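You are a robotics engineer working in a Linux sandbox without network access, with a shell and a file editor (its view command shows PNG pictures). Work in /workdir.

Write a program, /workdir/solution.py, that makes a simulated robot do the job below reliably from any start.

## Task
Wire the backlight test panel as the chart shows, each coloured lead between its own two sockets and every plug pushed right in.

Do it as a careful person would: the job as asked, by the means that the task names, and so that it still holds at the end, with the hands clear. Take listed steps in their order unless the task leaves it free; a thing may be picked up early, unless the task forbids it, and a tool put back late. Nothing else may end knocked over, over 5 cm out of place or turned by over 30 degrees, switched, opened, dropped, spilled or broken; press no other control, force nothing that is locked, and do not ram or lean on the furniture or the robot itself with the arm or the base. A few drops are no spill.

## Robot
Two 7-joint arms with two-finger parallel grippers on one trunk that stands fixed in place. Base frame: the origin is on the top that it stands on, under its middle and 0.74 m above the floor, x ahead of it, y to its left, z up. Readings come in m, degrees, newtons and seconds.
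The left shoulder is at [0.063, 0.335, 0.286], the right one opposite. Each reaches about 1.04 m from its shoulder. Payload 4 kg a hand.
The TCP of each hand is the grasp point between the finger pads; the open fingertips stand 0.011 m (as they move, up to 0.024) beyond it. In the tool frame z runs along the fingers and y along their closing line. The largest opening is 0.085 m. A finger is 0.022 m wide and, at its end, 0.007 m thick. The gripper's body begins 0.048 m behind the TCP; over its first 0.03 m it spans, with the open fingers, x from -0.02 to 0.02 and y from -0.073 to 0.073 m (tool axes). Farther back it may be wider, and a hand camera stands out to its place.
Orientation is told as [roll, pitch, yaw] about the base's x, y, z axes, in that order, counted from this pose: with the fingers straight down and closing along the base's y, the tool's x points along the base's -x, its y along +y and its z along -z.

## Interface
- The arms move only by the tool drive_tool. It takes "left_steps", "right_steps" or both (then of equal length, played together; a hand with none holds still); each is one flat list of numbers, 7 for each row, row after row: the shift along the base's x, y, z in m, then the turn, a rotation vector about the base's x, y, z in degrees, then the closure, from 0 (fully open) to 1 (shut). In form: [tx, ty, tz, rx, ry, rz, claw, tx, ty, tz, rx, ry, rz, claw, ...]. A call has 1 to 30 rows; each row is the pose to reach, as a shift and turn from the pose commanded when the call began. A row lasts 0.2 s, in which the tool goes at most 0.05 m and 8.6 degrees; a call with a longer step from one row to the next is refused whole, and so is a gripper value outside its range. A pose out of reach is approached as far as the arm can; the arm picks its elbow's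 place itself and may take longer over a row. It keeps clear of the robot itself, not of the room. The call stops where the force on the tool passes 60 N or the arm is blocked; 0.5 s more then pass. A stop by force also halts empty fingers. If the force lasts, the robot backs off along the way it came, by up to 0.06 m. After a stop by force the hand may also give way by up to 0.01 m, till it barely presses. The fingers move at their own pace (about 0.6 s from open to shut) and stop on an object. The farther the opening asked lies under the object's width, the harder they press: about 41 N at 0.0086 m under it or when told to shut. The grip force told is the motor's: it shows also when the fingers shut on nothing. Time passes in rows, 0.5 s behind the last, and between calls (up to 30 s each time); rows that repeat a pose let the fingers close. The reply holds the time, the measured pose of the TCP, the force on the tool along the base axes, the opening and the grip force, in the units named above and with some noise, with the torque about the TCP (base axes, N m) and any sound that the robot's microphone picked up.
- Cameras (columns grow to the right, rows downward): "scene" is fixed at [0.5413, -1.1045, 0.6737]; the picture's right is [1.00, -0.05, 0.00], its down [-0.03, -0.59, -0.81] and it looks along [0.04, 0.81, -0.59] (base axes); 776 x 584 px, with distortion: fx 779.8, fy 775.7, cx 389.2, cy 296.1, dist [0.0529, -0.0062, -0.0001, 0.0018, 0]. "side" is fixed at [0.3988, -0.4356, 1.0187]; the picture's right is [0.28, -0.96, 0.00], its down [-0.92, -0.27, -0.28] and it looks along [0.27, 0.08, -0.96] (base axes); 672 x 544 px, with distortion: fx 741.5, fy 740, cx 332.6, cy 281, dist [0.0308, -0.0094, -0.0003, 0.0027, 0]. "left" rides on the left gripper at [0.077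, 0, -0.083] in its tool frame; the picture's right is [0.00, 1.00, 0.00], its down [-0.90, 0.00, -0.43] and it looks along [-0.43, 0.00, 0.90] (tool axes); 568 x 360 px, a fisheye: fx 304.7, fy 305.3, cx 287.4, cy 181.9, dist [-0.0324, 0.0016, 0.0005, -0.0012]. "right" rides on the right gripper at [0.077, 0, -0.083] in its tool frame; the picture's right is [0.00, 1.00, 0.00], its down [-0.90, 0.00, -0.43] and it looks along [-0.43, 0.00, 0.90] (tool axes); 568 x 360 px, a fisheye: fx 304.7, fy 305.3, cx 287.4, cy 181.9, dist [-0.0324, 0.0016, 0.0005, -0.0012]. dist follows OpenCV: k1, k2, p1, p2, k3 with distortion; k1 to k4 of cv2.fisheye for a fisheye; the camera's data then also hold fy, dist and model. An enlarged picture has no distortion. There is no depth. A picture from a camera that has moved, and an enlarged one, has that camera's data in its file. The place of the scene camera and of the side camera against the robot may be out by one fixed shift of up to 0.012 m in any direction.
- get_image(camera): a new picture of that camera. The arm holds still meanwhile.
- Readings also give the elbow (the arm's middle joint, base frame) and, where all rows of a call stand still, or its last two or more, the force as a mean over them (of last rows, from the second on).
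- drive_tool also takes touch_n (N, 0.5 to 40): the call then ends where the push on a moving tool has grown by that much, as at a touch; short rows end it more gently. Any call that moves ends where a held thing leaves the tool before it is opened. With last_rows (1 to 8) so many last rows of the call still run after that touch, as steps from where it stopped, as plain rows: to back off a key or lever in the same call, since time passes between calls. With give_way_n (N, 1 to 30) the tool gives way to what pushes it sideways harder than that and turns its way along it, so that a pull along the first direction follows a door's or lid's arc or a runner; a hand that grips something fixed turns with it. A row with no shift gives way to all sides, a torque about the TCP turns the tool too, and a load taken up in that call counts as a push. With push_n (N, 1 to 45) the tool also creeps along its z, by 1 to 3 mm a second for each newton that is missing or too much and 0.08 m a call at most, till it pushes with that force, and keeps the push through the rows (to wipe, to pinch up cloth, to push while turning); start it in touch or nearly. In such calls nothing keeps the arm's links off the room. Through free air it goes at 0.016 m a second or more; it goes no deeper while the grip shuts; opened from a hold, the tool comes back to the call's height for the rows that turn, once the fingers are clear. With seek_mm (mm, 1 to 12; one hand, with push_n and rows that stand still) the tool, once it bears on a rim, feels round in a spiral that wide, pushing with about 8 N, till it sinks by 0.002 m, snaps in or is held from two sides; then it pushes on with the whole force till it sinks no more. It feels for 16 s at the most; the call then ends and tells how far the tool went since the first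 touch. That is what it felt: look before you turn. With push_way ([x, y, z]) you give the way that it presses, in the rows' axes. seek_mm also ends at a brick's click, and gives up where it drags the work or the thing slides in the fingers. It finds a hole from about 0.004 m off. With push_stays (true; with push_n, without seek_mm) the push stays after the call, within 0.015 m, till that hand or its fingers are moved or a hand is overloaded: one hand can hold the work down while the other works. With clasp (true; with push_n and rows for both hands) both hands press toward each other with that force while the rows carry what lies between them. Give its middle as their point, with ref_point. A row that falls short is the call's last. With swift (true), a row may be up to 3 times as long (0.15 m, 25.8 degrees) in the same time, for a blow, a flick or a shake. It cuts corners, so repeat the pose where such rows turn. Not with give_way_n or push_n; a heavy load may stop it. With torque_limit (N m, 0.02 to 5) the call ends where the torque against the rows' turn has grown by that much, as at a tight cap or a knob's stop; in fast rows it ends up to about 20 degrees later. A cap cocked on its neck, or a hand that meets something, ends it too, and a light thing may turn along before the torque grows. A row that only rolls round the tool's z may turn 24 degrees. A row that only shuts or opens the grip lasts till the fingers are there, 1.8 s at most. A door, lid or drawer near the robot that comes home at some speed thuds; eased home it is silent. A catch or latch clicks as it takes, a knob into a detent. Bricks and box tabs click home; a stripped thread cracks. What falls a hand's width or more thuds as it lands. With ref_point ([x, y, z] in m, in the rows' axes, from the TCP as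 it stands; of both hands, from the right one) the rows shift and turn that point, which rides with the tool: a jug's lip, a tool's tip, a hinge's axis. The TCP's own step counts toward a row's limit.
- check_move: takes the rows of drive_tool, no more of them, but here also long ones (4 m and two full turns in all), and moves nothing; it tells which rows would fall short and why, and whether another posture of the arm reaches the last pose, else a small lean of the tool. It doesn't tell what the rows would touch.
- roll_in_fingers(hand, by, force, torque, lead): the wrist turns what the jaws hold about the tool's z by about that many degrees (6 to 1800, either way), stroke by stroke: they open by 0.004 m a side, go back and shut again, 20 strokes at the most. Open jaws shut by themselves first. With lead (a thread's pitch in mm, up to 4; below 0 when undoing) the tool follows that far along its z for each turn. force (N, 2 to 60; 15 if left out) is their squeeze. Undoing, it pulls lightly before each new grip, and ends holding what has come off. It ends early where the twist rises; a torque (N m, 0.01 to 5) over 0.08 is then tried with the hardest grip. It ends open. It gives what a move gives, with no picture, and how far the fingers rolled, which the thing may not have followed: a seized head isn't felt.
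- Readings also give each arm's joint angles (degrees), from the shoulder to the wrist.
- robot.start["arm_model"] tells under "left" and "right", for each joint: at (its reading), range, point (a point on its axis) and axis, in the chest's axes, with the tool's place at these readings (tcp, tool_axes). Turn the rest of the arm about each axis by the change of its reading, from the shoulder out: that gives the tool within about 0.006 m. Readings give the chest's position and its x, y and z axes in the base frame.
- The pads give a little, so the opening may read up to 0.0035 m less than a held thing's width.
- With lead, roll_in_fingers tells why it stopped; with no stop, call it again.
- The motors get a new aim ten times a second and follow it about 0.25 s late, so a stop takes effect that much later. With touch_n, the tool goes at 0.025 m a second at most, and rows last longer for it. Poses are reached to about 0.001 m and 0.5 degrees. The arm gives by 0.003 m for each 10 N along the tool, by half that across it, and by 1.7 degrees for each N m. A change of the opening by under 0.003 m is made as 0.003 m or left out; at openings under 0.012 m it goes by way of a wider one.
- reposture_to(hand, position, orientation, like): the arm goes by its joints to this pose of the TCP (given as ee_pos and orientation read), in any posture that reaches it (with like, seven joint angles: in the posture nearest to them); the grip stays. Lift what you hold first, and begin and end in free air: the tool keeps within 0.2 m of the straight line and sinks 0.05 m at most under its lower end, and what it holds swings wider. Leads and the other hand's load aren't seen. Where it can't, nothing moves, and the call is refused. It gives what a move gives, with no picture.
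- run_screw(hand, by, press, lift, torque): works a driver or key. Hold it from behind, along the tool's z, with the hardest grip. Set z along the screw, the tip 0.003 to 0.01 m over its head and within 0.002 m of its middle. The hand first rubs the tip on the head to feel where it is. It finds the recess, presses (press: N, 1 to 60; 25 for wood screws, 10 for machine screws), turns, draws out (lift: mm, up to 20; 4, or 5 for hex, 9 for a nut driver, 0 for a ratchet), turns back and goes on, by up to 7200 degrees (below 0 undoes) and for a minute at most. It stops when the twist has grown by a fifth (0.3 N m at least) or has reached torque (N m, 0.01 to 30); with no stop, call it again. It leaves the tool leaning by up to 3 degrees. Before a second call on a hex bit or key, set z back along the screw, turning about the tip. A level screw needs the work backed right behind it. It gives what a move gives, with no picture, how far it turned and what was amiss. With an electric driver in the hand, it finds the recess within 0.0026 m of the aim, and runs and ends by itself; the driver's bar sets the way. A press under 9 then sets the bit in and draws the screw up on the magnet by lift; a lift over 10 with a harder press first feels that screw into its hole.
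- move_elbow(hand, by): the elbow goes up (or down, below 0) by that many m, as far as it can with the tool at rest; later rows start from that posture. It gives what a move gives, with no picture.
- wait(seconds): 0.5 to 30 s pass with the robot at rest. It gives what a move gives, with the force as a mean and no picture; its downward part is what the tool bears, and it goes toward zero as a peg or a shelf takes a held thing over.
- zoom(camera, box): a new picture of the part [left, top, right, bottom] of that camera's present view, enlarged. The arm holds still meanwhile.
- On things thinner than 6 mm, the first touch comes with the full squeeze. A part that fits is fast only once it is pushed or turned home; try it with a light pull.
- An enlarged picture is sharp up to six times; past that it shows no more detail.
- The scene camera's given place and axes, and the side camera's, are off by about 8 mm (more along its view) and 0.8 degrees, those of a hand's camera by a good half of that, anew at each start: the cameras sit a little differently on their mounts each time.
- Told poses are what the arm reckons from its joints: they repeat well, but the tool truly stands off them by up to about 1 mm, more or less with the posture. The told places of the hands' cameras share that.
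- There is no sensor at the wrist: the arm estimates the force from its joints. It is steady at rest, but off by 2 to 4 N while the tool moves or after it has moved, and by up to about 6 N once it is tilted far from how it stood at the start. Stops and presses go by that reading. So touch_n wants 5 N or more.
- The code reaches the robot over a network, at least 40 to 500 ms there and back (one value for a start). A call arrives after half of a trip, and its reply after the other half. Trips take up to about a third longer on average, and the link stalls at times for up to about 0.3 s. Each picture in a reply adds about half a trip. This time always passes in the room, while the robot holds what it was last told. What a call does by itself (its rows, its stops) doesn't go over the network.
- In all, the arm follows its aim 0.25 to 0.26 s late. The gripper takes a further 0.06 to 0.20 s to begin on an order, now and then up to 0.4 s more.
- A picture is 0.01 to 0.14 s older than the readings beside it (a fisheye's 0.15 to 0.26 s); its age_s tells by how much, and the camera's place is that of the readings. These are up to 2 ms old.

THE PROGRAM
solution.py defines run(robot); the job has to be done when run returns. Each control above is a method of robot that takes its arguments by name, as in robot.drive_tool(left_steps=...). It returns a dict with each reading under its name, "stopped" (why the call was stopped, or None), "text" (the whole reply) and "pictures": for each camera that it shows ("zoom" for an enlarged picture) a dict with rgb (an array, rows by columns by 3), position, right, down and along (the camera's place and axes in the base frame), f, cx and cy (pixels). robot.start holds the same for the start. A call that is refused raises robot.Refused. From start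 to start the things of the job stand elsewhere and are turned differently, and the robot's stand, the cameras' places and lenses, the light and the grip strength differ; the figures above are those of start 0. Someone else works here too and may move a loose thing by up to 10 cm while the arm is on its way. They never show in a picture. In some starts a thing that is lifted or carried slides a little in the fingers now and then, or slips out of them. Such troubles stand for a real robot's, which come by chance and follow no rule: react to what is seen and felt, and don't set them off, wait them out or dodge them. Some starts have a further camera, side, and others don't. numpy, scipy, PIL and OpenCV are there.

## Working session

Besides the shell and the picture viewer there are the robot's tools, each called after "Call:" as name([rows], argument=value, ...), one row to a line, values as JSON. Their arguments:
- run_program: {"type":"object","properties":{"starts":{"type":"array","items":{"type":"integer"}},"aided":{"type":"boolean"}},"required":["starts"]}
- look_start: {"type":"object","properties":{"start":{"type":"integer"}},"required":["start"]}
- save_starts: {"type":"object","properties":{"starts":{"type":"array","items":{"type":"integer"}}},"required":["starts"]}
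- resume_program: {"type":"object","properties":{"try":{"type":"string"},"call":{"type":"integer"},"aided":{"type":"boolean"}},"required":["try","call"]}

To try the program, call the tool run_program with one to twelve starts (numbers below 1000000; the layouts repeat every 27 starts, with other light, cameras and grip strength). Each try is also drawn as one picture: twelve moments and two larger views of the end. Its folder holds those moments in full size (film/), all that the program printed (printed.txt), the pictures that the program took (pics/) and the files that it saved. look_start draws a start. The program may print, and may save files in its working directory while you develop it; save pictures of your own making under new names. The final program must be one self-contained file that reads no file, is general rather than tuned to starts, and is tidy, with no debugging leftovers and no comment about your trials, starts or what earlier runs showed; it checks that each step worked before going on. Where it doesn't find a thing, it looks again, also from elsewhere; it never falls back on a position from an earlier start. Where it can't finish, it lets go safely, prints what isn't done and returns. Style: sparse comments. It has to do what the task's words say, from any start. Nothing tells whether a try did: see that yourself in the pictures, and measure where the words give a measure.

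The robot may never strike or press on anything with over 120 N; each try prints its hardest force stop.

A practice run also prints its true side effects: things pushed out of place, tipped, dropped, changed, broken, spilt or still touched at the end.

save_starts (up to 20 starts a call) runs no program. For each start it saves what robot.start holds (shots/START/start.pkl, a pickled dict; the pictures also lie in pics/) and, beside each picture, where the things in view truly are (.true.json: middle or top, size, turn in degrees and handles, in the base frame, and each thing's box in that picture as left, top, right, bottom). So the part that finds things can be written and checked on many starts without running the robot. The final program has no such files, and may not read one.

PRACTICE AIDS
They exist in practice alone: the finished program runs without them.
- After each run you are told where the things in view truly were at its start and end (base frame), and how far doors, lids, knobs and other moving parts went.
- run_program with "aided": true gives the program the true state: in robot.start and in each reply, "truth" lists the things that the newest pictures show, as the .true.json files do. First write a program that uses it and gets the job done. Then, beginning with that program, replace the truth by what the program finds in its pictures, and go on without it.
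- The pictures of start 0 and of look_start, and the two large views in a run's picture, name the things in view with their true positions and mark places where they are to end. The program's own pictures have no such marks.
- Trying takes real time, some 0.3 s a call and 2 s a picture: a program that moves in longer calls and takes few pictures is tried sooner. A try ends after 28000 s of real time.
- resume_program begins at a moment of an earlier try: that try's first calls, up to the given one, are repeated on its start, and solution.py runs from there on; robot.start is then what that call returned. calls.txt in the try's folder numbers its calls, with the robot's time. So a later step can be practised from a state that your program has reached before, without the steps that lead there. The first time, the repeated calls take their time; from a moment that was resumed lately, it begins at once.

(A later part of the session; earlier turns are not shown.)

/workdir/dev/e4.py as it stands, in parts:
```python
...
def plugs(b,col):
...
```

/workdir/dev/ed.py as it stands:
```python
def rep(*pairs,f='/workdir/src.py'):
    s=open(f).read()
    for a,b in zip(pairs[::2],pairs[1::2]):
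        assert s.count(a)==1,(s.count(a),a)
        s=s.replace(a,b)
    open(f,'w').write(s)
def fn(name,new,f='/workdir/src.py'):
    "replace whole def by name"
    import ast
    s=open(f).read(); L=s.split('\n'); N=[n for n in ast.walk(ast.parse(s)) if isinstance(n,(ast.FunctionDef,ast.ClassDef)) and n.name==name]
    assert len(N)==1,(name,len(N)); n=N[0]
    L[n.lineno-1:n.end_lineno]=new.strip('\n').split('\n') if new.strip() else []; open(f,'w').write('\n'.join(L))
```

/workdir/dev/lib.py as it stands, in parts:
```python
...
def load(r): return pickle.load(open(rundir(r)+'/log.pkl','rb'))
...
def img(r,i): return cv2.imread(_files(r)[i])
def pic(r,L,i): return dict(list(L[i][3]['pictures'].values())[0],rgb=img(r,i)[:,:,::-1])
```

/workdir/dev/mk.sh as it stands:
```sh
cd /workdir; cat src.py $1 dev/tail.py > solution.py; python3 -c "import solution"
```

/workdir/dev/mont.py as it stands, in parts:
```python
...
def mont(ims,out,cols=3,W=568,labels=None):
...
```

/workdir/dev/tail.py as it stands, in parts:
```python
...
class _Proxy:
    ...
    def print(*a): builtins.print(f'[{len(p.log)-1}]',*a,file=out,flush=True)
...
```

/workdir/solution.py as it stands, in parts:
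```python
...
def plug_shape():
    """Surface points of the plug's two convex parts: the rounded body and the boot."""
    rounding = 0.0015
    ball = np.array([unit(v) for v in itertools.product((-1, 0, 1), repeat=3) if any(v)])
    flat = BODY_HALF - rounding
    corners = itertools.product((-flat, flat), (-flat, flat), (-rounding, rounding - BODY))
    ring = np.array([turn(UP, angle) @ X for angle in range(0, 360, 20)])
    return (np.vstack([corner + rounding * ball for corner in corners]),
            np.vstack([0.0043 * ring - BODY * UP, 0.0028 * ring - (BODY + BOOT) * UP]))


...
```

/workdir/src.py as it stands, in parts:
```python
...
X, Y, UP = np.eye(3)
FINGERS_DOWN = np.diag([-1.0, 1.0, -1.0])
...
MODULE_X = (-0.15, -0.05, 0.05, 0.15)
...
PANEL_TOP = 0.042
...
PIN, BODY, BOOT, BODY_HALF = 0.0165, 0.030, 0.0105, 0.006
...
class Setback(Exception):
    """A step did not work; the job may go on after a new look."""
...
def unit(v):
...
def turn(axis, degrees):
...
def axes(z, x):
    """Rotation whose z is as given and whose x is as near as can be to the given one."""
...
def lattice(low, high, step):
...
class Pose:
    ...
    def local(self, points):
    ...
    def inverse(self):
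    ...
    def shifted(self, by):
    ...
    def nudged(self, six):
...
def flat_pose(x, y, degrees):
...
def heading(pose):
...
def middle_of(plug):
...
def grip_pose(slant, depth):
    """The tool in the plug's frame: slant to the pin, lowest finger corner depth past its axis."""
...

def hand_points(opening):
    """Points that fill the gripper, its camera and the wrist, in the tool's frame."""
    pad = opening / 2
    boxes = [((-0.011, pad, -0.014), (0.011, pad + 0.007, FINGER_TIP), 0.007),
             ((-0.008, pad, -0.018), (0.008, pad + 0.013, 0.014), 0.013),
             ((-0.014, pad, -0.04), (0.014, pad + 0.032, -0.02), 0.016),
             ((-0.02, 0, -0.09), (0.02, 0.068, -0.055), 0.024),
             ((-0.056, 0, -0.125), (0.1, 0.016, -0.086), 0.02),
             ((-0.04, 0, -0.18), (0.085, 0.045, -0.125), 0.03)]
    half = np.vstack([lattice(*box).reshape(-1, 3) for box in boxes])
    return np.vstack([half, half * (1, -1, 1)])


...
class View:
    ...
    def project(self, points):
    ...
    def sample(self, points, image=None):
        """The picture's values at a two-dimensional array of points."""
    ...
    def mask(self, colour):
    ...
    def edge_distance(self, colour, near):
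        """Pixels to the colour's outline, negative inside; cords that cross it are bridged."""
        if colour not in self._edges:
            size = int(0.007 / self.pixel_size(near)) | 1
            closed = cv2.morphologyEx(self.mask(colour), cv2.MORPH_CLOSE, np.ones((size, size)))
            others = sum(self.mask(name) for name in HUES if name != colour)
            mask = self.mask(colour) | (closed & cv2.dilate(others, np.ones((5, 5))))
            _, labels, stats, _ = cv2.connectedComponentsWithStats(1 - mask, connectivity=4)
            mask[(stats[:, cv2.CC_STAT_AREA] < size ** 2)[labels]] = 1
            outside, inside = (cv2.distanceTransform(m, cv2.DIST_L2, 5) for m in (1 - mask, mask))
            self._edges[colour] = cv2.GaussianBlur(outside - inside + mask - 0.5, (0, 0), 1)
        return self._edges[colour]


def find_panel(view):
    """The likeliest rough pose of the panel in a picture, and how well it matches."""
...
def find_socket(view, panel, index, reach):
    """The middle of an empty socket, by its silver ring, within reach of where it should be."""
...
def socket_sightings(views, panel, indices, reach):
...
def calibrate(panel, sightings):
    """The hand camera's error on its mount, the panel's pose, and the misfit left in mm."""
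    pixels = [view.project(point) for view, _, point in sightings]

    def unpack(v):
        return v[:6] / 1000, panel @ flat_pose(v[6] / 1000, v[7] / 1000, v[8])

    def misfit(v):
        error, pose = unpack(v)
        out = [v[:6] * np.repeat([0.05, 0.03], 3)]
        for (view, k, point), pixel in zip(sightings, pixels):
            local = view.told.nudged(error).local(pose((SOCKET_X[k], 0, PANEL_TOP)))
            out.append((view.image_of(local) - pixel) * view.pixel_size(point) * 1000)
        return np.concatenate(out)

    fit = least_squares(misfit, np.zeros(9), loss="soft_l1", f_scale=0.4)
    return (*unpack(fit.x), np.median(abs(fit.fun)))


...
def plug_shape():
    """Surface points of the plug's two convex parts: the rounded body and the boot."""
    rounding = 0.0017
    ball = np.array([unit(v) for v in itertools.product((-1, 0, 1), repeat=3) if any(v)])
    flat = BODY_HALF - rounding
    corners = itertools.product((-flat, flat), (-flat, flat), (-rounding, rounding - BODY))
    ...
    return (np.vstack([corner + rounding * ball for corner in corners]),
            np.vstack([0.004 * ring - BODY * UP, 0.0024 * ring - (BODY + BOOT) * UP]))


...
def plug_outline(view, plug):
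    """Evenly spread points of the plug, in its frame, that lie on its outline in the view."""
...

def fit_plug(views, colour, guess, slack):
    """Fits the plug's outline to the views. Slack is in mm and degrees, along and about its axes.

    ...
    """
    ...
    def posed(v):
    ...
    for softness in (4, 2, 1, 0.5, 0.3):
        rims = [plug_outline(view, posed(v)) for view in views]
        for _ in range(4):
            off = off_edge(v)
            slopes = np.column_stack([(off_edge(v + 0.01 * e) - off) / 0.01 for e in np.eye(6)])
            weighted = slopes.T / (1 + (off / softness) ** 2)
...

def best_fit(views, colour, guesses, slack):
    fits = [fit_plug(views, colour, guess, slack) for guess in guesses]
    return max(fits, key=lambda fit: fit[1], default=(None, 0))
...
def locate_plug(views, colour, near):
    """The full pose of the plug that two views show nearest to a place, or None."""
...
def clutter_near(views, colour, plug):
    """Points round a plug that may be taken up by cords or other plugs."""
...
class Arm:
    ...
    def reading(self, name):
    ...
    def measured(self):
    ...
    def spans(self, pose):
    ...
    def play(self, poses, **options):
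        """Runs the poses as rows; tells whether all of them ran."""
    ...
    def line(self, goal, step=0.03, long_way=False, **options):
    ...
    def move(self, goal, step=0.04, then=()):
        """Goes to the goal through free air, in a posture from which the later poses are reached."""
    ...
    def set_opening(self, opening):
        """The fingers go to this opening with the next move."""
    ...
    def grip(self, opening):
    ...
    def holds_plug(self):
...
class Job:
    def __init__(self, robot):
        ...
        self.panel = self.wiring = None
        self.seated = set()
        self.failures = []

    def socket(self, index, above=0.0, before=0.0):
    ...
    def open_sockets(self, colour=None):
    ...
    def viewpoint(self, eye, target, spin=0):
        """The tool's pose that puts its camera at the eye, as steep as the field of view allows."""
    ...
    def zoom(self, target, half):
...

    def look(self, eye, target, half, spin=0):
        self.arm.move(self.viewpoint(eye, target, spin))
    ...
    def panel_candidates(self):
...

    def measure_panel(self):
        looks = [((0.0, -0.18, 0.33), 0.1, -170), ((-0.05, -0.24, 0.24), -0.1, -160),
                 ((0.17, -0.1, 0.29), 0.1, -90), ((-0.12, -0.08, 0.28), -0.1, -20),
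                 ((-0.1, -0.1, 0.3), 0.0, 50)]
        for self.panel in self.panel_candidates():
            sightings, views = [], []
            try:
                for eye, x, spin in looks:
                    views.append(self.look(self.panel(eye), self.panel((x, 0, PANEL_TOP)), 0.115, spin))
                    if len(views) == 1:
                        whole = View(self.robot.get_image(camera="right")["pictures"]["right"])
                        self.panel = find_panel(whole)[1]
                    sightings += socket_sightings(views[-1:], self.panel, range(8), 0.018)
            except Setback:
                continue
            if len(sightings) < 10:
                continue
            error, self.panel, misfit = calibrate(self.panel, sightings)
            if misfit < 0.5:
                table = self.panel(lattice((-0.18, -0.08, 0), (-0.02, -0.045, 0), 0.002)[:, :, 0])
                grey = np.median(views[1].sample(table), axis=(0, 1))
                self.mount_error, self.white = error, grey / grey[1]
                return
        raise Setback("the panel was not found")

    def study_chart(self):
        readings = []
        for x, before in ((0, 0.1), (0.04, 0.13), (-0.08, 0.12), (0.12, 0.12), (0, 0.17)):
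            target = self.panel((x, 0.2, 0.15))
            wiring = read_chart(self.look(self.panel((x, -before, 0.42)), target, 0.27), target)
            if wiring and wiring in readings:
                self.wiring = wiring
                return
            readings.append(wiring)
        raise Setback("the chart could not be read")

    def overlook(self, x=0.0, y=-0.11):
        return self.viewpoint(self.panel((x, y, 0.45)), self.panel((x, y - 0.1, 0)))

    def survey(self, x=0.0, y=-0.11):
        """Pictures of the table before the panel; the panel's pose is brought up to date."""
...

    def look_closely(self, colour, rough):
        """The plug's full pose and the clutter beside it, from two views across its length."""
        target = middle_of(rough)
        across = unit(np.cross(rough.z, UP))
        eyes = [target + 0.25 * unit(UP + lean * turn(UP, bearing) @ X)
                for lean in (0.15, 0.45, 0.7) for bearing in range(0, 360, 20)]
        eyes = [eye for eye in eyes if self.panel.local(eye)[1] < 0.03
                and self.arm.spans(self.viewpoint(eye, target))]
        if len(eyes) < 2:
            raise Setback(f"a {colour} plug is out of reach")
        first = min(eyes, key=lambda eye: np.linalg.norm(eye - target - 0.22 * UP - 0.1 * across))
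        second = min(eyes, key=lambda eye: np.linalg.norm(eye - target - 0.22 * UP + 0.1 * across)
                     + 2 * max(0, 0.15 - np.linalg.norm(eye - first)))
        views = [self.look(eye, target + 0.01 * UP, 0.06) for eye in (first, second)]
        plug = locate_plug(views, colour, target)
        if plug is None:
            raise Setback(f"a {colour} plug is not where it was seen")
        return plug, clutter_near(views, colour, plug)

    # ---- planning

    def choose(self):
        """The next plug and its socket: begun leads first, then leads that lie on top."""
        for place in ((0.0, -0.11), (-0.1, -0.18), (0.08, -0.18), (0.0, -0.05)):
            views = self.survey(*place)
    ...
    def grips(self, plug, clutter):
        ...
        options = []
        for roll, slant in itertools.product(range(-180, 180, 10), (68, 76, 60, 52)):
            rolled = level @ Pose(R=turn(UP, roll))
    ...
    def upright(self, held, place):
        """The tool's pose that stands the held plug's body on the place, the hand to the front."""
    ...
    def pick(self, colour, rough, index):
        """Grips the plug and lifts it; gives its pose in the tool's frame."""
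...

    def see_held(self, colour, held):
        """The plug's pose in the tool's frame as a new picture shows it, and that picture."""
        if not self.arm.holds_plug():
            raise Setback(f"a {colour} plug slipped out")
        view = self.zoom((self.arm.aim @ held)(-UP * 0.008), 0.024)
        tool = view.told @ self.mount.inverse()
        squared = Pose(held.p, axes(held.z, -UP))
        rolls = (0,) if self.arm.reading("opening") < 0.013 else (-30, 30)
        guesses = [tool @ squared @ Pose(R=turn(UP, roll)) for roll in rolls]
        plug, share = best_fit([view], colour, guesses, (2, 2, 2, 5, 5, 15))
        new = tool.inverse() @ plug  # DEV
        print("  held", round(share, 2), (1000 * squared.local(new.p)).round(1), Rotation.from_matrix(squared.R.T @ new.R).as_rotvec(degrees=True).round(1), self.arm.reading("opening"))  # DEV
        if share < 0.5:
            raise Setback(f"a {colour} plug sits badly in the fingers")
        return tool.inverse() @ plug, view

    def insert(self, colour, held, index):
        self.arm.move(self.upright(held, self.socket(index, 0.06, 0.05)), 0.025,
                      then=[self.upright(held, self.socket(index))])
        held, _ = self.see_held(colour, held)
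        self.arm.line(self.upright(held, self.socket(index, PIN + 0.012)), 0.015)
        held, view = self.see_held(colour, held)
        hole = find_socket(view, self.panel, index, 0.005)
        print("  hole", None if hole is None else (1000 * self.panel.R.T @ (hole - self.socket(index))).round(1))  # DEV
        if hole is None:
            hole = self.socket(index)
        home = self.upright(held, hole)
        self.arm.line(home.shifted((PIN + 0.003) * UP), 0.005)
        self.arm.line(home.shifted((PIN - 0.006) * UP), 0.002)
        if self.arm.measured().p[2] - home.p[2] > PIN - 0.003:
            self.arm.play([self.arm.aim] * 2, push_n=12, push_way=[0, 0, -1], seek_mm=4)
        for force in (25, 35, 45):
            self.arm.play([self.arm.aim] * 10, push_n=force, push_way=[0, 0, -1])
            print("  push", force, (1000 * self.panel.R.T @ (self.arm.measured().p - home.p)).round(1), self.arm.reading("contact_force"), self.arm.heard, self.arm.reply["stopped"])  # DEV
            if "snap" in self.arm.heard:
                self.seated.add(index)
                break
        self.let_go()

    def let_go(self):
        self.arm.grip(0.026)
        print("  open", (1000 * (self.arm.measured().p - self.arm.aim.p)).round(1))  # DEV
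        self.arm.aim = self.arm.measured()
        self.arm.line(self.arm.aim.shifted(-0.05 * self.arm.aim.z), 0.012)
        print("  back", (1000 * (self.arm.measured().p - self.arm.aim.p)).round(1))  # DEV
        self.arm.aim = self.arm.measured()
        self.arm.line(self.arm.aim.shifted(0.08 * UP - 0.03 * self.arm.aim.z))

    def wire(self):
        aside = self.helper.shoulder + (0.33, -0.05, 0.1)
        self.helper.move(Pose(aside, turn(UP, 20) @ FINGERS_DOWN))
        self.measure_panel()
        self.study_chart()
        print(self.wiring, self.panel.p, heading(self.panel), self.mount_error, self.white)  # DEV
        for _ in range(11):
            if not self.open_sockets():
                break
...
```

```bash
cd /workdir/dev && python3 - <<'E'
from ed import *
rep("rounding = 0.0015","rounding = 0.0017","0.0043 * ring - BODY * UP, 0.0028 * ring","0.004 * ring - BODY * UP, 0.0024 * ring")
E
cat > t15.py <<'E'
from lib import *
import src
from src import *
r='010_start0';L=load(r)
E=np.array([-1.96,-1.8,0.63,-5.99,-8.08,-7.72])/1000; W=np.array([1.0487,1,1.0288])
def V(i): return View(pic(r,L,i),E,W)
def pose(q): return Pose(q['right_ee_pos'],Rotation.from_euler('xyz',q['right_orientation'],degrees=True).as_matrix()@FINGERS_DOWN)
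mount=pose(L[0][3]).inverse()@View(dict(L[0][3]['pictures']['right'],rgb=0)).told
P=flat_pose(0.7043,-0.3222,-46.0)
sets=[('blue',(31,34,38),(0.112,-0.115)),('blue',(59,62,66),(-0.162,-0.112)),('red',(87,90,94),(-0.13,-0.148)),('green',(118,121,125),(0.1,-0.204)),('green',(148,151,155),(-0.078,-0.122)),('yellow',(231,234,238),(0.178,-0.065)),('yellow',(260,263,267),(-0.113,-0.064))]
ims=[]
for c,I,xy in sets:
    vs=[V(i) for i in I]; p=locate_plug(vs[:2],c,P((*xy,0.006)))
    held=pose(L[I[2]+2][3]).inverse()@p
    print(c,'y off',round(1000*middle_of(held)[1],2))
    held=Pose(held.p*(1,0,1),axes(held.z*(1,0,1),-UP))
    for i in (I[2]+6,I[2]+8):
        v=V(i); tool=v.told@mount.inverse()
        q,s=fit_plug([v],c,tool@held,(3,1,3,3,8,10)); n=tool.inverse()@q
        print('   ',i,round(s,2),(1000*held.local(n.p)).round(1),(1000*held.local(n(UP*PIN))).round(1),Rotation.from_matrix(held.R.T@n.R).as_rotvec(degrees=True).round(1))
    im=img(r,i).copy(); im[cv2.Canny(v.mask(c)*255,50,100)>0]=(255,255,255)
    for pp,col in((tool@held,(255,0,255)),(q,(255,255,0))):
        for u in v.project(pp(np.vstack([plug_outline(v,pp),UP*PIN]))): cv2.circle(im,tuple(int(x) for x in u),2,col,-1)
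    ims.append(im[:,150:420])
mont(ims,'../out/a.jpg',7,568)
im=np.hstack(ims); cv2.imwrite('../out/a.jpg',im)
E
python3 t15.py
```

```text
blue y off 1.05
    44 0.96 [-1.4 -0.2  1. ] [-1.  -0.4 17.5] [ 0.7  1.4 -1.4]
    46 0.92 [-1.2  0.   0.6] [-0.9 -0.1 17.1] [ 0.2  1.1 -2.2]
blue y off 1.41
    72 0.98 [ 0.5 -0.1  2.5] [ 2.3 -0.2 18.9] [ 0.3  6.2 -1.3]
    74 0.98 [ 0.9 -0.2  1.9] [ 2.6 -0.5 18.3] [ 0.7  5.8 -1.1]
red y off 0.57
    100 0.97 [-0.8  0.1  2. ] [-0.3  0.1 18.5] [-0.1  1.6 -1.2]
    102 0.95 [-0.3 -0.1  1.3] [ 0.1 -0.2 17.8] [ 0.4  1.4 -1. ]
green y off 1.42
    131 0.8 [-1.3  0.2  2.1] [-0.7  0.3 18.6] [-0.1  2.1 -1.4]
    133 0.82 [-0.8  0.   1.3] [-0.2 -0.  17.8] [ 0.2  1.8 -1. ]
green y off 0.06
    161 0.77 [-1.5 -0.   2.9] [-0.7 -0.  19.4] [ 0.   2.6 -1.7]
    163 0.82 [-1.6  0.1  3.2] [-0.8  0.  19.6] [ 0.   2.8 -1. ]
yellow y off 0.52
    244 0.96 [-0.9 -0.   0.9] [-0.6 -0.2 17.3] [ 0.5  0.8 -1.7]
    246 0.99 [-0.8  0.2  0.5] [-0.6  0.2 17. ] [-0.   0.5 -1.4]
yellow y off 0.58
    273 0.79 [-0.5  0.1  0.8] [-1.   0.  17.3] [ 0.1 -1.9  0.4]
    275 0.75 [-0.7  0.1  0.9] [-2.   0.1 17.4] [ 0.1 -4.6 -0.1]
```

View /workdir/out/a.jpg

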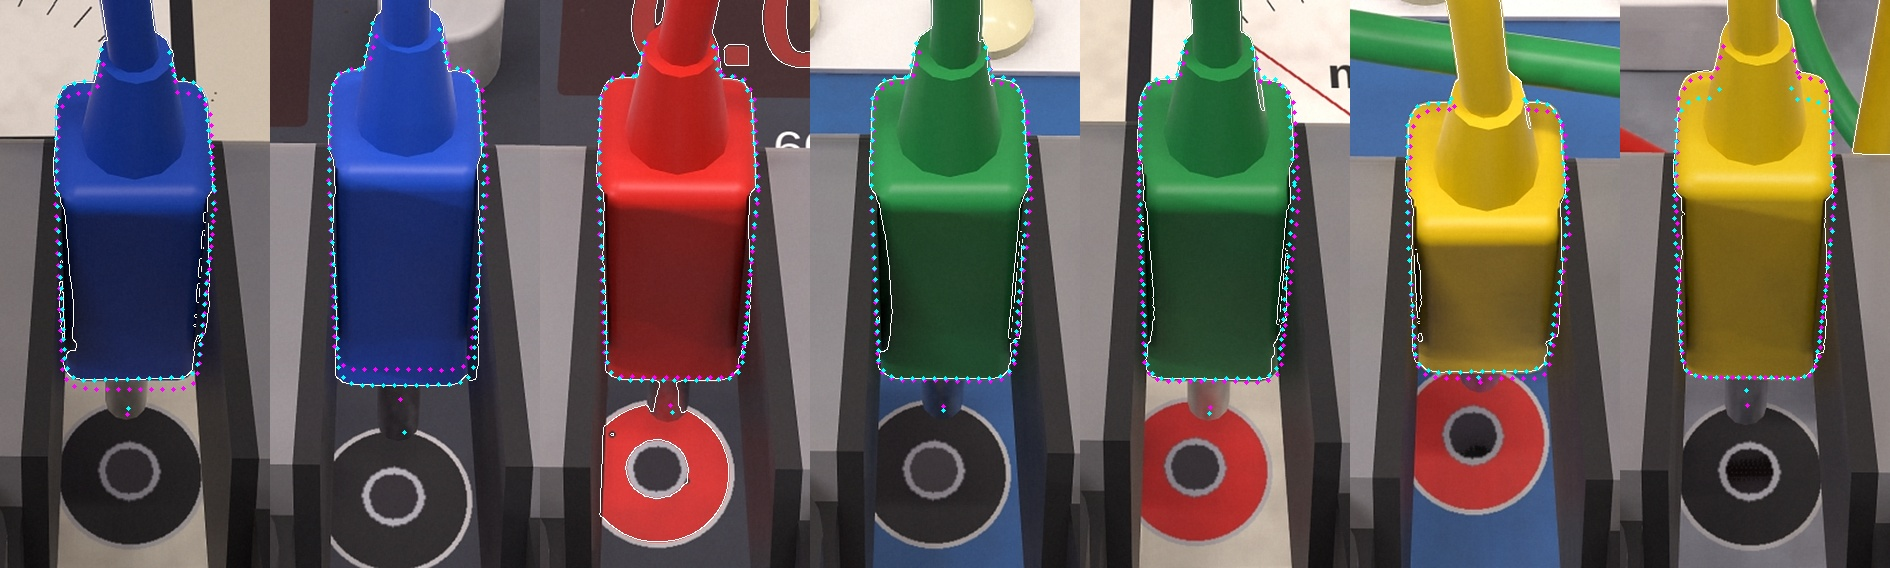

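```bash
cd /workdir/dev && cp ../src.py src_v1.py && python3 - <<'E'
from ed import *
rep('''            _, labels, stats, _ = cv2.connectedComponentsWithStats(1 - mask, connectivity=4)
            mask[(stats[:, cv2.CC_STAT_AREA] < size ** 2)[labels]] = 1
''','''            gaps, _ = ndimage.label(1 - mask)
            mask[~np.isin(gaps, gaps[cv2.distanceTransform(1 - mask, cv2.DIST_L2, 3) > size / 6])] = 1
''',
'''"""Pixels to the colour's outline, negative inside; cords that cross it are bridged."""''',
'''"""Pixels to the colour's outline, negative inside; glints and crossing cords are bridged."""''',
"def fit_plug(views, colour, guess, slack):","def fit_plug(views, colour, guess, slack, gripped=False):",
'''        rims = [plug_outline(view, posed(v)) for view in views]
''','''        rims = [plug_outline(view, posed(v)) for view in views]
        if gripped:  # the pads shade the body's sides
            rims = [rim[(abs(rim[:, 1]) < 0.005) | (rim[:, 2] < 0.003 - BODY)] for rim in rims]
''',
'''def best_fit(views, colour, guesses, slack):
    fits = [fit_plug(views, colour, guess, slack) for guess in guesses]''','''def best_fit(views, colour, guesses, slack, gripped=False):
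    fits = [fit_plug(views, colour, guess, slack, gripped) for guess in guesses]''',
"(68, 76, 60, 52)","(68, 76, 60, 52, 83)",
)
fn('measure_panel','''
    def measure_panel(self):
        for self.panel in self.panel_candidates():
            try:
                return self.calibrate_camera()
            except Setback as setback:
                print(f"Looking again: {setback}.")
        raise Setback("the panel was not found")

    def calibrate_camera(self):
        """Looks at the sockets from all round, then from where the hand will be when it plugs."""
        def settle():
            if len(sightings) < 10:
                raise Setback("too few sockets were seen")
            error, panel, misfit = calibrate(self.panel, sightings)
            print("  calib", len(sightings), 1000 * error, panel.p, heading(panel), misfit)  # DEV
            if misfit > 0.5:
                raise Setback("the views of the sockets disagree")
            self.mount_error, self.panel = error, panel

        sightings, views = [], []
        for eye, x, spin in (((0.0, -0.18, 0.33), 0.1, -170), ((-0.05, -0.24, 0.24), -0.1, -160),
                             ((0.17, -0.1, 0.29), 0.1, -90), ((-0.12, -0.08, 0.28), -0.1, -20),
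                             ((-0.1, -0.1, 0.3), 0.0, 50)):
            views.append(self.look(self.panel(eye), self.panel((x, 0, PANEL_TOP)), 0.115, spin))
            if len(views) == 1:
                self.panel = find_panel(self.whole_view())[1]
            sightings += socket_sightings(views[-1:], self.panel, range(8), 0.018)
        settle()
        table = self.panel(lattice((-0.18, -0.08, 0), (-0.02, -0.045, 0), 0.002)[:, :, 0])
        grey = np.median(views[1].sample(table), axis=(0, 1))
        self.white = grey / grey[1]
        for module in (1, 2):
            target = self.panel((MODULE_X[module], 0, PANEL_TOP))
            self.arm.move(self.upright(USUAL_HOLD, target + 0.04 * UP), 0.03)
            close = socket_sightings([self.zoom(target, 0.04)], self.panel, range(8), 0.008)
            if not close:
                raise Setback("the panel has moved")
            sightings += 3 * close
        settle()
''')
rep('''    def look(self, eye, target, half, spin=0):''','''    def whole_view(self):
        picture = self.robot.get_image(camera="right")["pictures"]["right"]
        return View(picture, self.mount_error, self.white)

    def look(self, eye, target, half, spin=0):''',
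'''def hand_points(opening):''','''USUAL_HOLD = grip_pose(68, 0.0045).inverse()


def hand_points(opening):''',
"return (*unpack(fit.x), np.median(abs(fit.fun)))","return (*unpack(fit.x), np.percentile(abs(fit.fun), 75))")
fn('see_held','''
    def see_held(self, colour, held):
        """The plug's pose in the tool's frame as a new picture shows it, and that picture."""
        if not self.arm.holds_plug():
            raise Setback(f"a {colour} plug slipped out")
        view = self.zoom((self.arm.aim @ held)(-UP * 0.004), 0.03)
        tool = view.told @ self.mount.inverse()
        squared = Pose(held.p * (1, 0, 1), axes(held.z * (1, 0, 1), -UP))
        plug, share = fit_plug([view], colour, tool @ squared, (1, 1, 1, 2, 6, 5), True)
        if share < 0.85:
            slid = [tool @ squared.nudged((0, 0, shift, 0, tilt, 0))
                    for shift in (-0.006, 0, 0.006) for tilt in (-0.25, 0, 0.25)]
            plug, share = max((plug, share + 0.1),
                              best_fit([view], colour, slid, (4, 1, 4, 3, 12, 20), True),
                              key=lambda fit: fit[1])
        new = tool.inverse() @ plug  # DEV
        print("  held", round(share, 2), (1000 * squared.local(new.p)).round(1), Rotation.from_matrix(squared.R.T @ new.R).as_rotvec(degrees=True).round(1), self.arm.reading("opening"))  # DEV
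        if share < 0.55:
            raise Setback(f"a {colour} plug sits badly in the fingers")
        return tool.inverse() @ plug, view
''')
fn('insert','''
    def insert(self, colour, held, index):
        self.arm.move(self.upright(held, self.socket(index, 0.06, 0.05)), 0.025,
                      then=[self.upright(held, self.socket(index))])
        for _ in range(3):
            held, _ = self.see_held(colour, held)
            self.arm.line(self.upright(held, self.socket(index, PIN + 0.012, -0.003)), 0.015)
            held, view = self.see_held(colour, held)
            hole = find_socket(view, self.panel, index, 0.005)
            print("  hole", None if hole is None else (1000 * self.panel.R.T @ (hole - self.socket(index))).round(1))  # DEV
            home = self.upright(held, self.socket(index) if hole is None else hole)
            self.arm.line(home.shifted((PIN + 0.003) * UP), 0.005)
            if self.press_home(index, home):
                return self.let_go()
            self.arm.line(home.shifted((PIN + 0.012) * UP), 0.005)
        raise Setback(f"a {colour} plug did not find its socket")

    def press_home(self, index, home):
        """Feels the pin into the socket and pushes till it snaps; tells whether the pin is in."""
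        for force in (30, 45, 45):
            self.arm.play([self.arm.aim] * 2, push_n=force, push_way=[0, 0, -1], seek_mm=4)
            self.arm.aim = self.arm.measured()
            print("  push", force, (1000 * self.panel.R.T @ (self.arm.aim.p - home.p)).round(1), self.arm.reading("contact_force"), self.arm.heard, str(self.arm.reply["stopped"])[30:60])  # DEV
            if "snap" in self.arm.heard:
                self.seated.add(index)
                return True
            if self.arm.aim.p[2] - home.p[2] > PIN - 0.004:
                return False
            self.arm.line(Pose(self.arm.aim.p, home.R))
        self.doubtful.add(index)
        return True

    def push_again(self, index, plug):
        """Takes a new grip on a plug that stands proud in its socket and presses it home."""
        tool = self.upright(USUAL_HOLD, plug.p + 0.003 * UP)
        self.arm.set_opening(0.026)
        self.arm.move(tool.shifted(0.06 * UP - 0.08 * tool.z), then=[tool])
        self.arm.line(tool.shifted(-0.04 * tool.z))
        self.arm.line(tool, 0.008)
        self.arm.grip(0)
        if self.arm.holds_plug():
            self.press_home(index, tool.shifted((PANEL_TOP - plug.p[2]) * UP))
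        self.let_go()

    def inspect(self, indices):
        """Measures how the plugs stand in these sockets, and pushes those that stand proud."""
        standing = {}
        for half in (range(4), range(4, 8)):
            asked = [k for k in half if k in indices]
            views = []
            for offset in ((-0.12, -0.2, 0.3), (0.12, -0.2, 0.3), (0, -0.12, 0.34), (0, -0.26, 0.24)):
                if all(k in standing for k in asked):
                    break
                middle = (self.socket(asked[0], 0.02) + self.socket(asked[-1], 0.02)) / 2
                views.append(self.look(middle + self.panel.R @ offset, middle, 0.1))
                for k, earlier in itertools.product(asked, views[:-1]):
                    guesses = [Pose(self.socket(k, above), axes(-UP, self.panel.y))
                               for above in (0, 0.007)]
                    plug, share = best_fit([earlier, views[-1]], self.wiring[k], guesses,
                                           (4, 4, 6, 4, 4, 20))
                    print("  insp", k, round(share, 2), (1000 * self.panel.R.T @ (plug.p - self.socket(k))).round(1), plug.z.round(2))  # DEV
                    if share > 0.62 and plug.z[2] < -0.95:
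                        standing.setdefault(k, plug)
        self.seated -= set(indices)
        self.doubtful -= set(indices)
        self.seated |= {k for k, plug in standing.items() if plug.p[2] < PANEL_TOP + 0.0015}
        for k in set(standing) - self.seated:
            self.push_again(k, standing[k])
''')
fn('let_go','''
    def let_go(self):
        self.arm.grip(0.026)
        self.arm.line(self.arm.aim.shifted(-0.05 * self.arm.aim.z), 0.012)
        print("  back", (1000 * (self.arm.measured().p - self.arm.aim.p)).round(1))  # DEV
        self.arm.line(self.arm.aim.shifted(0.08 * UP - 0.03 * self.arm.aim.z))
''')
fn('wire','''
    def plug_next(self):
        rough, index = self.choose()
        colour = self.wiring[index]
        print(colour, index, self.panel.local(rough.p).round(3), "panel", self.panel.p.round(4), round(heading(self.panel), 1))  # DEV
        try:
            self.insert(colour, self.pick(colour, rough, index), index)
        except Setback:
            self.failures.append(rough.p)
            raise

    def wire(self):
        aside = self.helper.shoulder + (0.33, -0.05, 0.1)
        self.helper.move(Pose(aside, turn(UP, 20) @ FINGERS_DOWN))
        self.measure_panel()
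        self.study_chart()
        print(self.wiring, self.white)  # DEV
        for _ in range(15):
            try:
                if self.doubtful:
                    self.inspect(sorted(self.doubtful))
                elif self.open_sockets():
                    self.plug_next()
                else:
                    self.inspect(range(8))
                    if not self.open_sockets():
                        break
            except Setback as setback:
                print(f"Trying again: {setback}.")
                self.let_go()
        self.survey()
''')
rep("        self.seated = set()\n","        self.seated, self.doubtful = set(), set()\n")
fn('look_closely','''
    def look_closely(self, colour, rough):
        """The plug's full pose and the clutter beside it, from two views across its length."""
        target = middle_of(rough)
        across = unit(np.cross(rough.z, UP))
        eyes = [target + 0.29 * unit(UP + lean * turn(UP, bearing) @ X)
                for lean in (0.15, 0.45, 0.7) for bearing in range(0, 360, 20)]
        eyes = [eye for eye in eyes if self.panel.local(eye)[1] < 0.03
                and self.arm.spans(self.viewpoint(eye, target))]
        if len(eyes) < 2:
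            raise Setback(f"a {colour} plug is out of reach")
        views = []
        for side in (across, -across, -1.6 * self.panel.y, 0 * across):
            wanted = target + 0.26 * UP + 0.11 * side
            eye = min(eyes, key=lambda eye: np.linalg.norm(eye - wanted) + sum(
                2 * max(0, 0.16 - np.linalg.norm(eye - view.pose.p)) for view in views))
            views.append(self.look(eye, target + 0.015 * UP, 0.065))
            for earlier in views[:-1]:
                plug = locate_plug([earlier, views[-1]], colour, target)
                if plug is not None and not any(
                        np.linalg.norm(plug.p - self.socket(k)) < 0.008 for k in self.seated):
                    return plug, clutter_near(views, colour, plug)
        raise Setback(f"a {colour} plug is not where it was seen")
''')
E
cd .. && sh dev/mk.sh
```

```text
(no output)
```

Call:
run_program(starts=[0,1,2,3,4,5], aided=true)

```text
start 0: the program ran to its end; ended at 442 s after 279 calls; force stops 0; side effects: none; picture: runs/011_start0/film.png
truly, at the start (base frame, m): red patch lead middle [0.633, -0.456, 0.003]; red banana plug middle [0.506, -0.33, 0.006], turned 121.0 degrees; red banana plug middle [0.759, -0.582, 0.006], turned 126.0 degrees; yellow patch lead middle [0.651, -0.374, 0.003]; yellow banana plug middle [0.521, -0.252, 0.006], turned 155.0 degrees; yellow banana plug middle [0.781, -0.496, 0.006], turned 162.0 degrees; green patch lead middle [0.516, -0.398, 0.003]; green banana plug middle [0.402, -0.261, 0.006], turned 116.0 degrees; green banana plug middle [0.63, -0.536, 0.006], turned 111.0 degrees; blue patch lead middle [0.57, -0.362, 0.003]; blue banana plug middle [0.44, -0.24, 0.006], turned 161.0 degrees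; blue banana plug middle [0.7, -0.484, 0.006], turned 169.0 degrees; wiring chart middle [0.857, -0.166, 0.133], turned -46.0 degrees; backlight test panel middle [0.726, -0.301, 0.028], turned -46.0 degrees
truly, at the end (base frame, m): red patch lead middle [0.652, -0.224, 0.141]; red banana plug middle [0.585, -0.198, 0.055], turned 47.0 degrees; red banana plug middle [0.654, -0.27, 0.054], turned 138.0 degrees; yellow patch lead middle [0.751, -0.332, 0.138]; yellow banana plug middle [0.684, -0.301, 0.054], turned 135.0 degrees; yellow banana plug middle [0.793, -0.414, 0.054], turned -135.0 degrees; green patch lead middle [0.771, -0.366, 0.136]; green banana plug middle [0.723, -0.342, 0.054], turned 135.0 degrees; green banana plug middle [0.823, -0.445, 0.054], turned -134.0 degrees; blue patch lead middle [0.699, -0.277, 0.128]; blue banana plug middle [0.615, -0.229, 0.054], turned 133.0 degrees; blue banana plug middle [0.754, -0.373, 0.054], turned -138.0 degrees; backlight test panel middle [0.726, -0.301, 0.028], turned -46.0 degrees

start 1: the program ran to its end; ended at 799 s after 470 calls; force stops 0; side effects: none; picture: runs/011_start1/film.png
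truly, at the start (base frame, m): red patch lead middle [0.693, -0.445, 0.003]; red banana plug middle [0.566, -0.319, 0.006], turned 119.0 degrees; red banana plug middle [0.82, -0.57, 0.006], turned 126.0 degrees; yellow patch lead middle [0.609, -0.27, 0.003]; yellow banana plug middle [0.503, -0.127, 0.008], turned 127.0 degrees; yellow banana plug middle [0.714, -0.414, 0.006], turned 120.0 degrees; green patch lead middle [0.611, -0.483, 0.003]; green banana plug middle [0.478, -0.364, 0.006], turned 115.0 degrees; green banana plug middle [0.744, -0.602, 0.006], turned 142.0 degrees; blue patch lead middle [0.587, -0.417, 0.003]; blue banana plug middle [0.511, -0.255, 0.006], turned 133.0 degrees; blue banana plug middle [0.662, -0.579, 0.006], turned -66.0 degrees
truly, at the end (base frame, m): red patch lead middle [0.665, -0.269, 0.072]; red banana plug middle [0.593, -0.223, 0.054], turned -133.0 degrees; red banana plug middle [0.671, -0.286, 0.054], turned -162.0 degrees; yellow patch lead middle [0.745, -0.356, 0.07]; yellow banana plug middle [0.701, -0.299, 0.054], turned 35.0 degrees; yellow banana plug middle [0.826, -0.412, 0.054], turned -123.0 degrees; green patch lead middle [0.79, -0.362, 0.093]; green banana plug middle [0.749, -0.349, 0.054], turned 145.0 degrees; green banana plug middle [0.861, -0.439, 0.054], turned -127.0 degrees; blue patch lead middle [0.719, -0.312, 0.096]; blue banana plug middle [0.628, -0.251, 0.054], turned 57.0 degrees; blue banana plug middle [0.783, -0.376, 0.054], turned 145.0 degrees; backlight test panel middle [0.746, -0.308, 0.028], turned -39.0 degrees; wiring chart middle [0.838, -0.152, 0.133], turned -45.0 degrees

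start 2: the program ran to its end; ended at 485 s after 355 calls; force stops 0; side effects: none; picture: runs/011_start2/film.png
truly, at the start (base frame, m): red patch lead middle [0.655, -0.548, 0.003]; red banana plug middle [0.508, -0.447, 0.006], turned 129.0 degrees; red banana plug middle [0.802, -0.649, 0.006], turned 137.0 degrees; yellow patch lead middle [0.625, -0.411, 0.003]; yellow banana plug middle [0.516, -0.278, 0.006], turned 48.0 degrees; yellow banana plug middle [0.742, -0.54, 0.006], turned -174.0 degrees; green patch lead middle [0.516, -0.502, 0.003]; green banana plug middle [0.397, -0.369, 0.006], turned 115.0 degrees; green banana plug middle [0.636, -0.634, 0.006], turned 114.0 degrees; blue patch lead middle [0.581, -0.362, 0.004]; blue banana plug middle [0.51, -0.199, 0.006], turned 28.0 degrees; blue banana plug middle [0.661, -0.521, 0.006], turned -129.0 degrees
truly, at the end (base frame, m): red patch lead middle [0.624, -0.259, 0.133]; red banana plug middle [0.589, -0.262, 0.054], turned 46.0 degrees; red banana plug middle [0.659, -0.334, 0.054], turned -135.0 degrees; yellow patch lead middle [0.768, -0.42, 0.095]; yellow banana plug middle [0.69, -0.366, 0.054], turned 42.0 degrees; yellow banana plug middle [0.799, -0.478, 0.054], turned -134.0 degrees; green patch lead middle [0.755, -0.431, 0.101]; green banana plug middle [0.729, -0.406, 0.054], turned 137.0 degrees; green banana plug middle [0.829, -0.509, 0.054], turned -134.0 degrees; blue patch lead middle [0.71, -0.361, 0.132]; blue banana plug middle [0.62, -0.294, 0.054], turned 45.0 degrees; blue banana plug middle [0.76, -0.437, 0.054], turned -134.0 degrees; backlight test panel middle [0.731, -0.365, 0.028], turned -46.0 degrees

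start 3: the program ran to its end; ended at 379 s after 267 calls; force stops 0; side effects: none; picture: runs/011_start3/film.png
truly, at the start (base frame, m): red patch lead middle [0.609, -0.477, 0.003]; red banana plug middle [0.477, -0.358, 0.006], turned -40.0 degrees; red banana plug middle [0.738, -0.601, 0.006], turned 116.0 degrees; yellow patch lead middle [0.69, -0.395, 0.003]; yellow banana plug middle [0.563, -0.269, 0.006], turned 154.0 degrees; yellow banana plug middle [0.817, -0.52, 0.006], turned 160.0 degrees; green patch lead middle [0.528, -0.423, 0.003]; green banana plug middle [0.428, -0.276, 0.006], turned 118.0 degrees; green banana plug middle [0.625, -0.572, 0.006], turned 79.0 degrees; blue patch lead middle [0.574, -0.344, 0.003]; blue banana plug middle [0.457, -0.209, 0.006], turned 155.0 degrees; blue banana plug middle [0.691, -0.479, 0.006], turned 163.0 degrees; backlight test panel middle [0.711, -0.271, 0.028], turned -45.0 degrees
truly, at the end (base frame, m): red patch lead middle [0.647, -0.206, 0.096]; red banana plug middle [0.567, -0.172, 0.054], turned 45.0 degrees; red banana plug middle [0.639, -0.242, 0.054], turned 136.0 degrees; yellow patch lead middle [0.748, -0.3, 0.134]; yellow banana plug middle [0.67, -0.272, 0.054], turned 46.0 degrees; yellow banana plug middle [0.781, -0.382, 0.054], turned -134.0 degrees; green patch lead middle [0.755, -0.339, 0.139]; green banana plug middle [0.71, -0.312, 0.054], turned 137.0 degrees; green banana plug middle [0.813, -0.413, 0.054], turned -133.0 degrees; blue patch lead middle [0.695, -0.264, 0.123]; blue banana plug middle [0.599, -0.202, 0.054], turned 46.0 degrees; blue banana plug middle [0.741, -0.343, 0.054], turned -133.0 degrees; backlight test panel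 middle [0.711, -0.271, 0.028], turned -45.0 degrees

start 4: the program ran to its end; ended at 413 s after 280 calls; force stops 0; side effects: none; picture: runs/011_start4/film.png
truly, at the start (base frame, m): red patch lead middle [0.631, -0.461, 0.003]; red banana plug middle [0.531, -0.312, 0.006], turned -65.0 degrees; red banana plug middle [0.752, -0.592, 0.006], turned 71.0 degrees; yellow patch lead middle [0.569, -0.31, 0.003]; yellow banana plug middle [0.425, -0.204, 0.006], turned 158.0 degrees; yellow banana plug middle [0.713, -0.415, 0.006], turned 166.0 degrees; green patch lead middle [0.559, -0.472, 0.003]; green banana plug middle [0.448, -0.332, 0.006], turned 109.0 degrees; green banana plug middle [0.669, -0.612, 0.006], turned 108.0 degrees; blue patch lead middle [0.549, -0.369, 0.003]; blue banana plug middle [0.404, -0.266, 0.006], turned 179.0 degrees; blue banana plug middle [0.695, -0.471, 0.006], turned 178.0 degrees; wiring chart middle [0.839, -0.148, 0.133], turned -44.0 degrees; backlight test panel middle [0.715, -0.281, 0.028], turned -45.0 degrees
truly, at the end (base frame, m): red patch lead middle [0.647, -0.205, 0.135]; red banana plug middle [0.573, -0.18, 0.054], turned 49.0 degrees; red banana plug middle [0.643, -0.251, 0.054], turned 134.0 degrees; yellow patch lead middle [0.732, -0.304, 0.124]; yellow banana plug middle [0.674, -0.282, 0.054], turned 133.0 degrees; yellow banana plug middle [0.784, -0.393, 0.054], turned -133.0 degrees; green patch lead middle [0.759, -0.349, 0.138]; green banana plug middle [0.713, -0.322, 0.054], turned 136.0 degrees; green banana plug middle [0.815, -0.424, 0.054], turned -134.0 degrees; blue patch lead middle [0.691, -0.264, 0.132]; blue banana plug middle [0.604,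 -0.211, 0.054], turned 134.0 degrees; blue banana plug middle [0.745, -0.353, 0.054], turned -135.0 degrees; backlight test panel middle [0.715, -0.281, 0.028], turned -45.0 degrees

start 5: the program ran to its end; ended at 419 s after 273 calls; force stops 0; side effects: none; picture: runs/011_start5/film.png
truly, at the start (base frame, m): red patch lead middle [0.53, -0.338, 0.003]; red banana plug middle [0.415, -0.204, 0.006], turned 120.0 degrees; red banana plug middle [0.641, -0.477, 0.006], turned 119.0 degrees; yellow patch lead middle [0.594, -0.298, 0.003]; yellow banana plug middle [0.478, -0.162, 0.006], turned 149.0 degrees; yellow banana plug middle [0.709, -0.435, 0.006], turned 157.0 degrees; green patch lead middle [0.583, -0.497, 0.003]; green banana plug middle [0.456, -0.372, 0.006], turned 121.0 degrees; green banana plug middle [0.711, -0.622, 0.006], turned 117.0 degrees; blue patch lead middle [0.636, -0.405, 0.003]; blue banana plug middle [0.492, -0.298, 0.006], turned -74.0 degrees; blue banana plug middle [0.775, -0.517, 0.006], turned 164.0 degrees
truly, at the end (base frame, m): red patch lead middle [0.622, -0.213, 0.15]; red banana plug middle [0.572, -0.194, 0.054], turned 48.0 degrees; red banana plug middle [0.646, -0.262, 0.056], turned -131.0 degrees; yellow patch lead middle [0.748, -0.308, 0.087]; yellow banana plug middle [0.678, -0.291, 0.056], turned 57.0 degrees; yellow banana plug middle [0.793, -0.397, 0.054], turned 51.0 degrees; green patch lead middle [0.765, -0.354, 0.138]; green banana plug middle [0.719, -0.33, 0.054], turned 138.0 degrees; green banana plug middle [0.825, -0.427, 0.054], turned -131.0 degrees; blue patch lead middle [0.676, -0.288, 0.083]; blue banana plug middle [0.605, -0.224, 0.054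], turned 54.0 degrees; blue banana plug middle [0.752, -0.359, 0.054], turned -132.0 degrees; backlight test panel middle [0.719, -0.289, 0.028], turned -43.0 degrees
```

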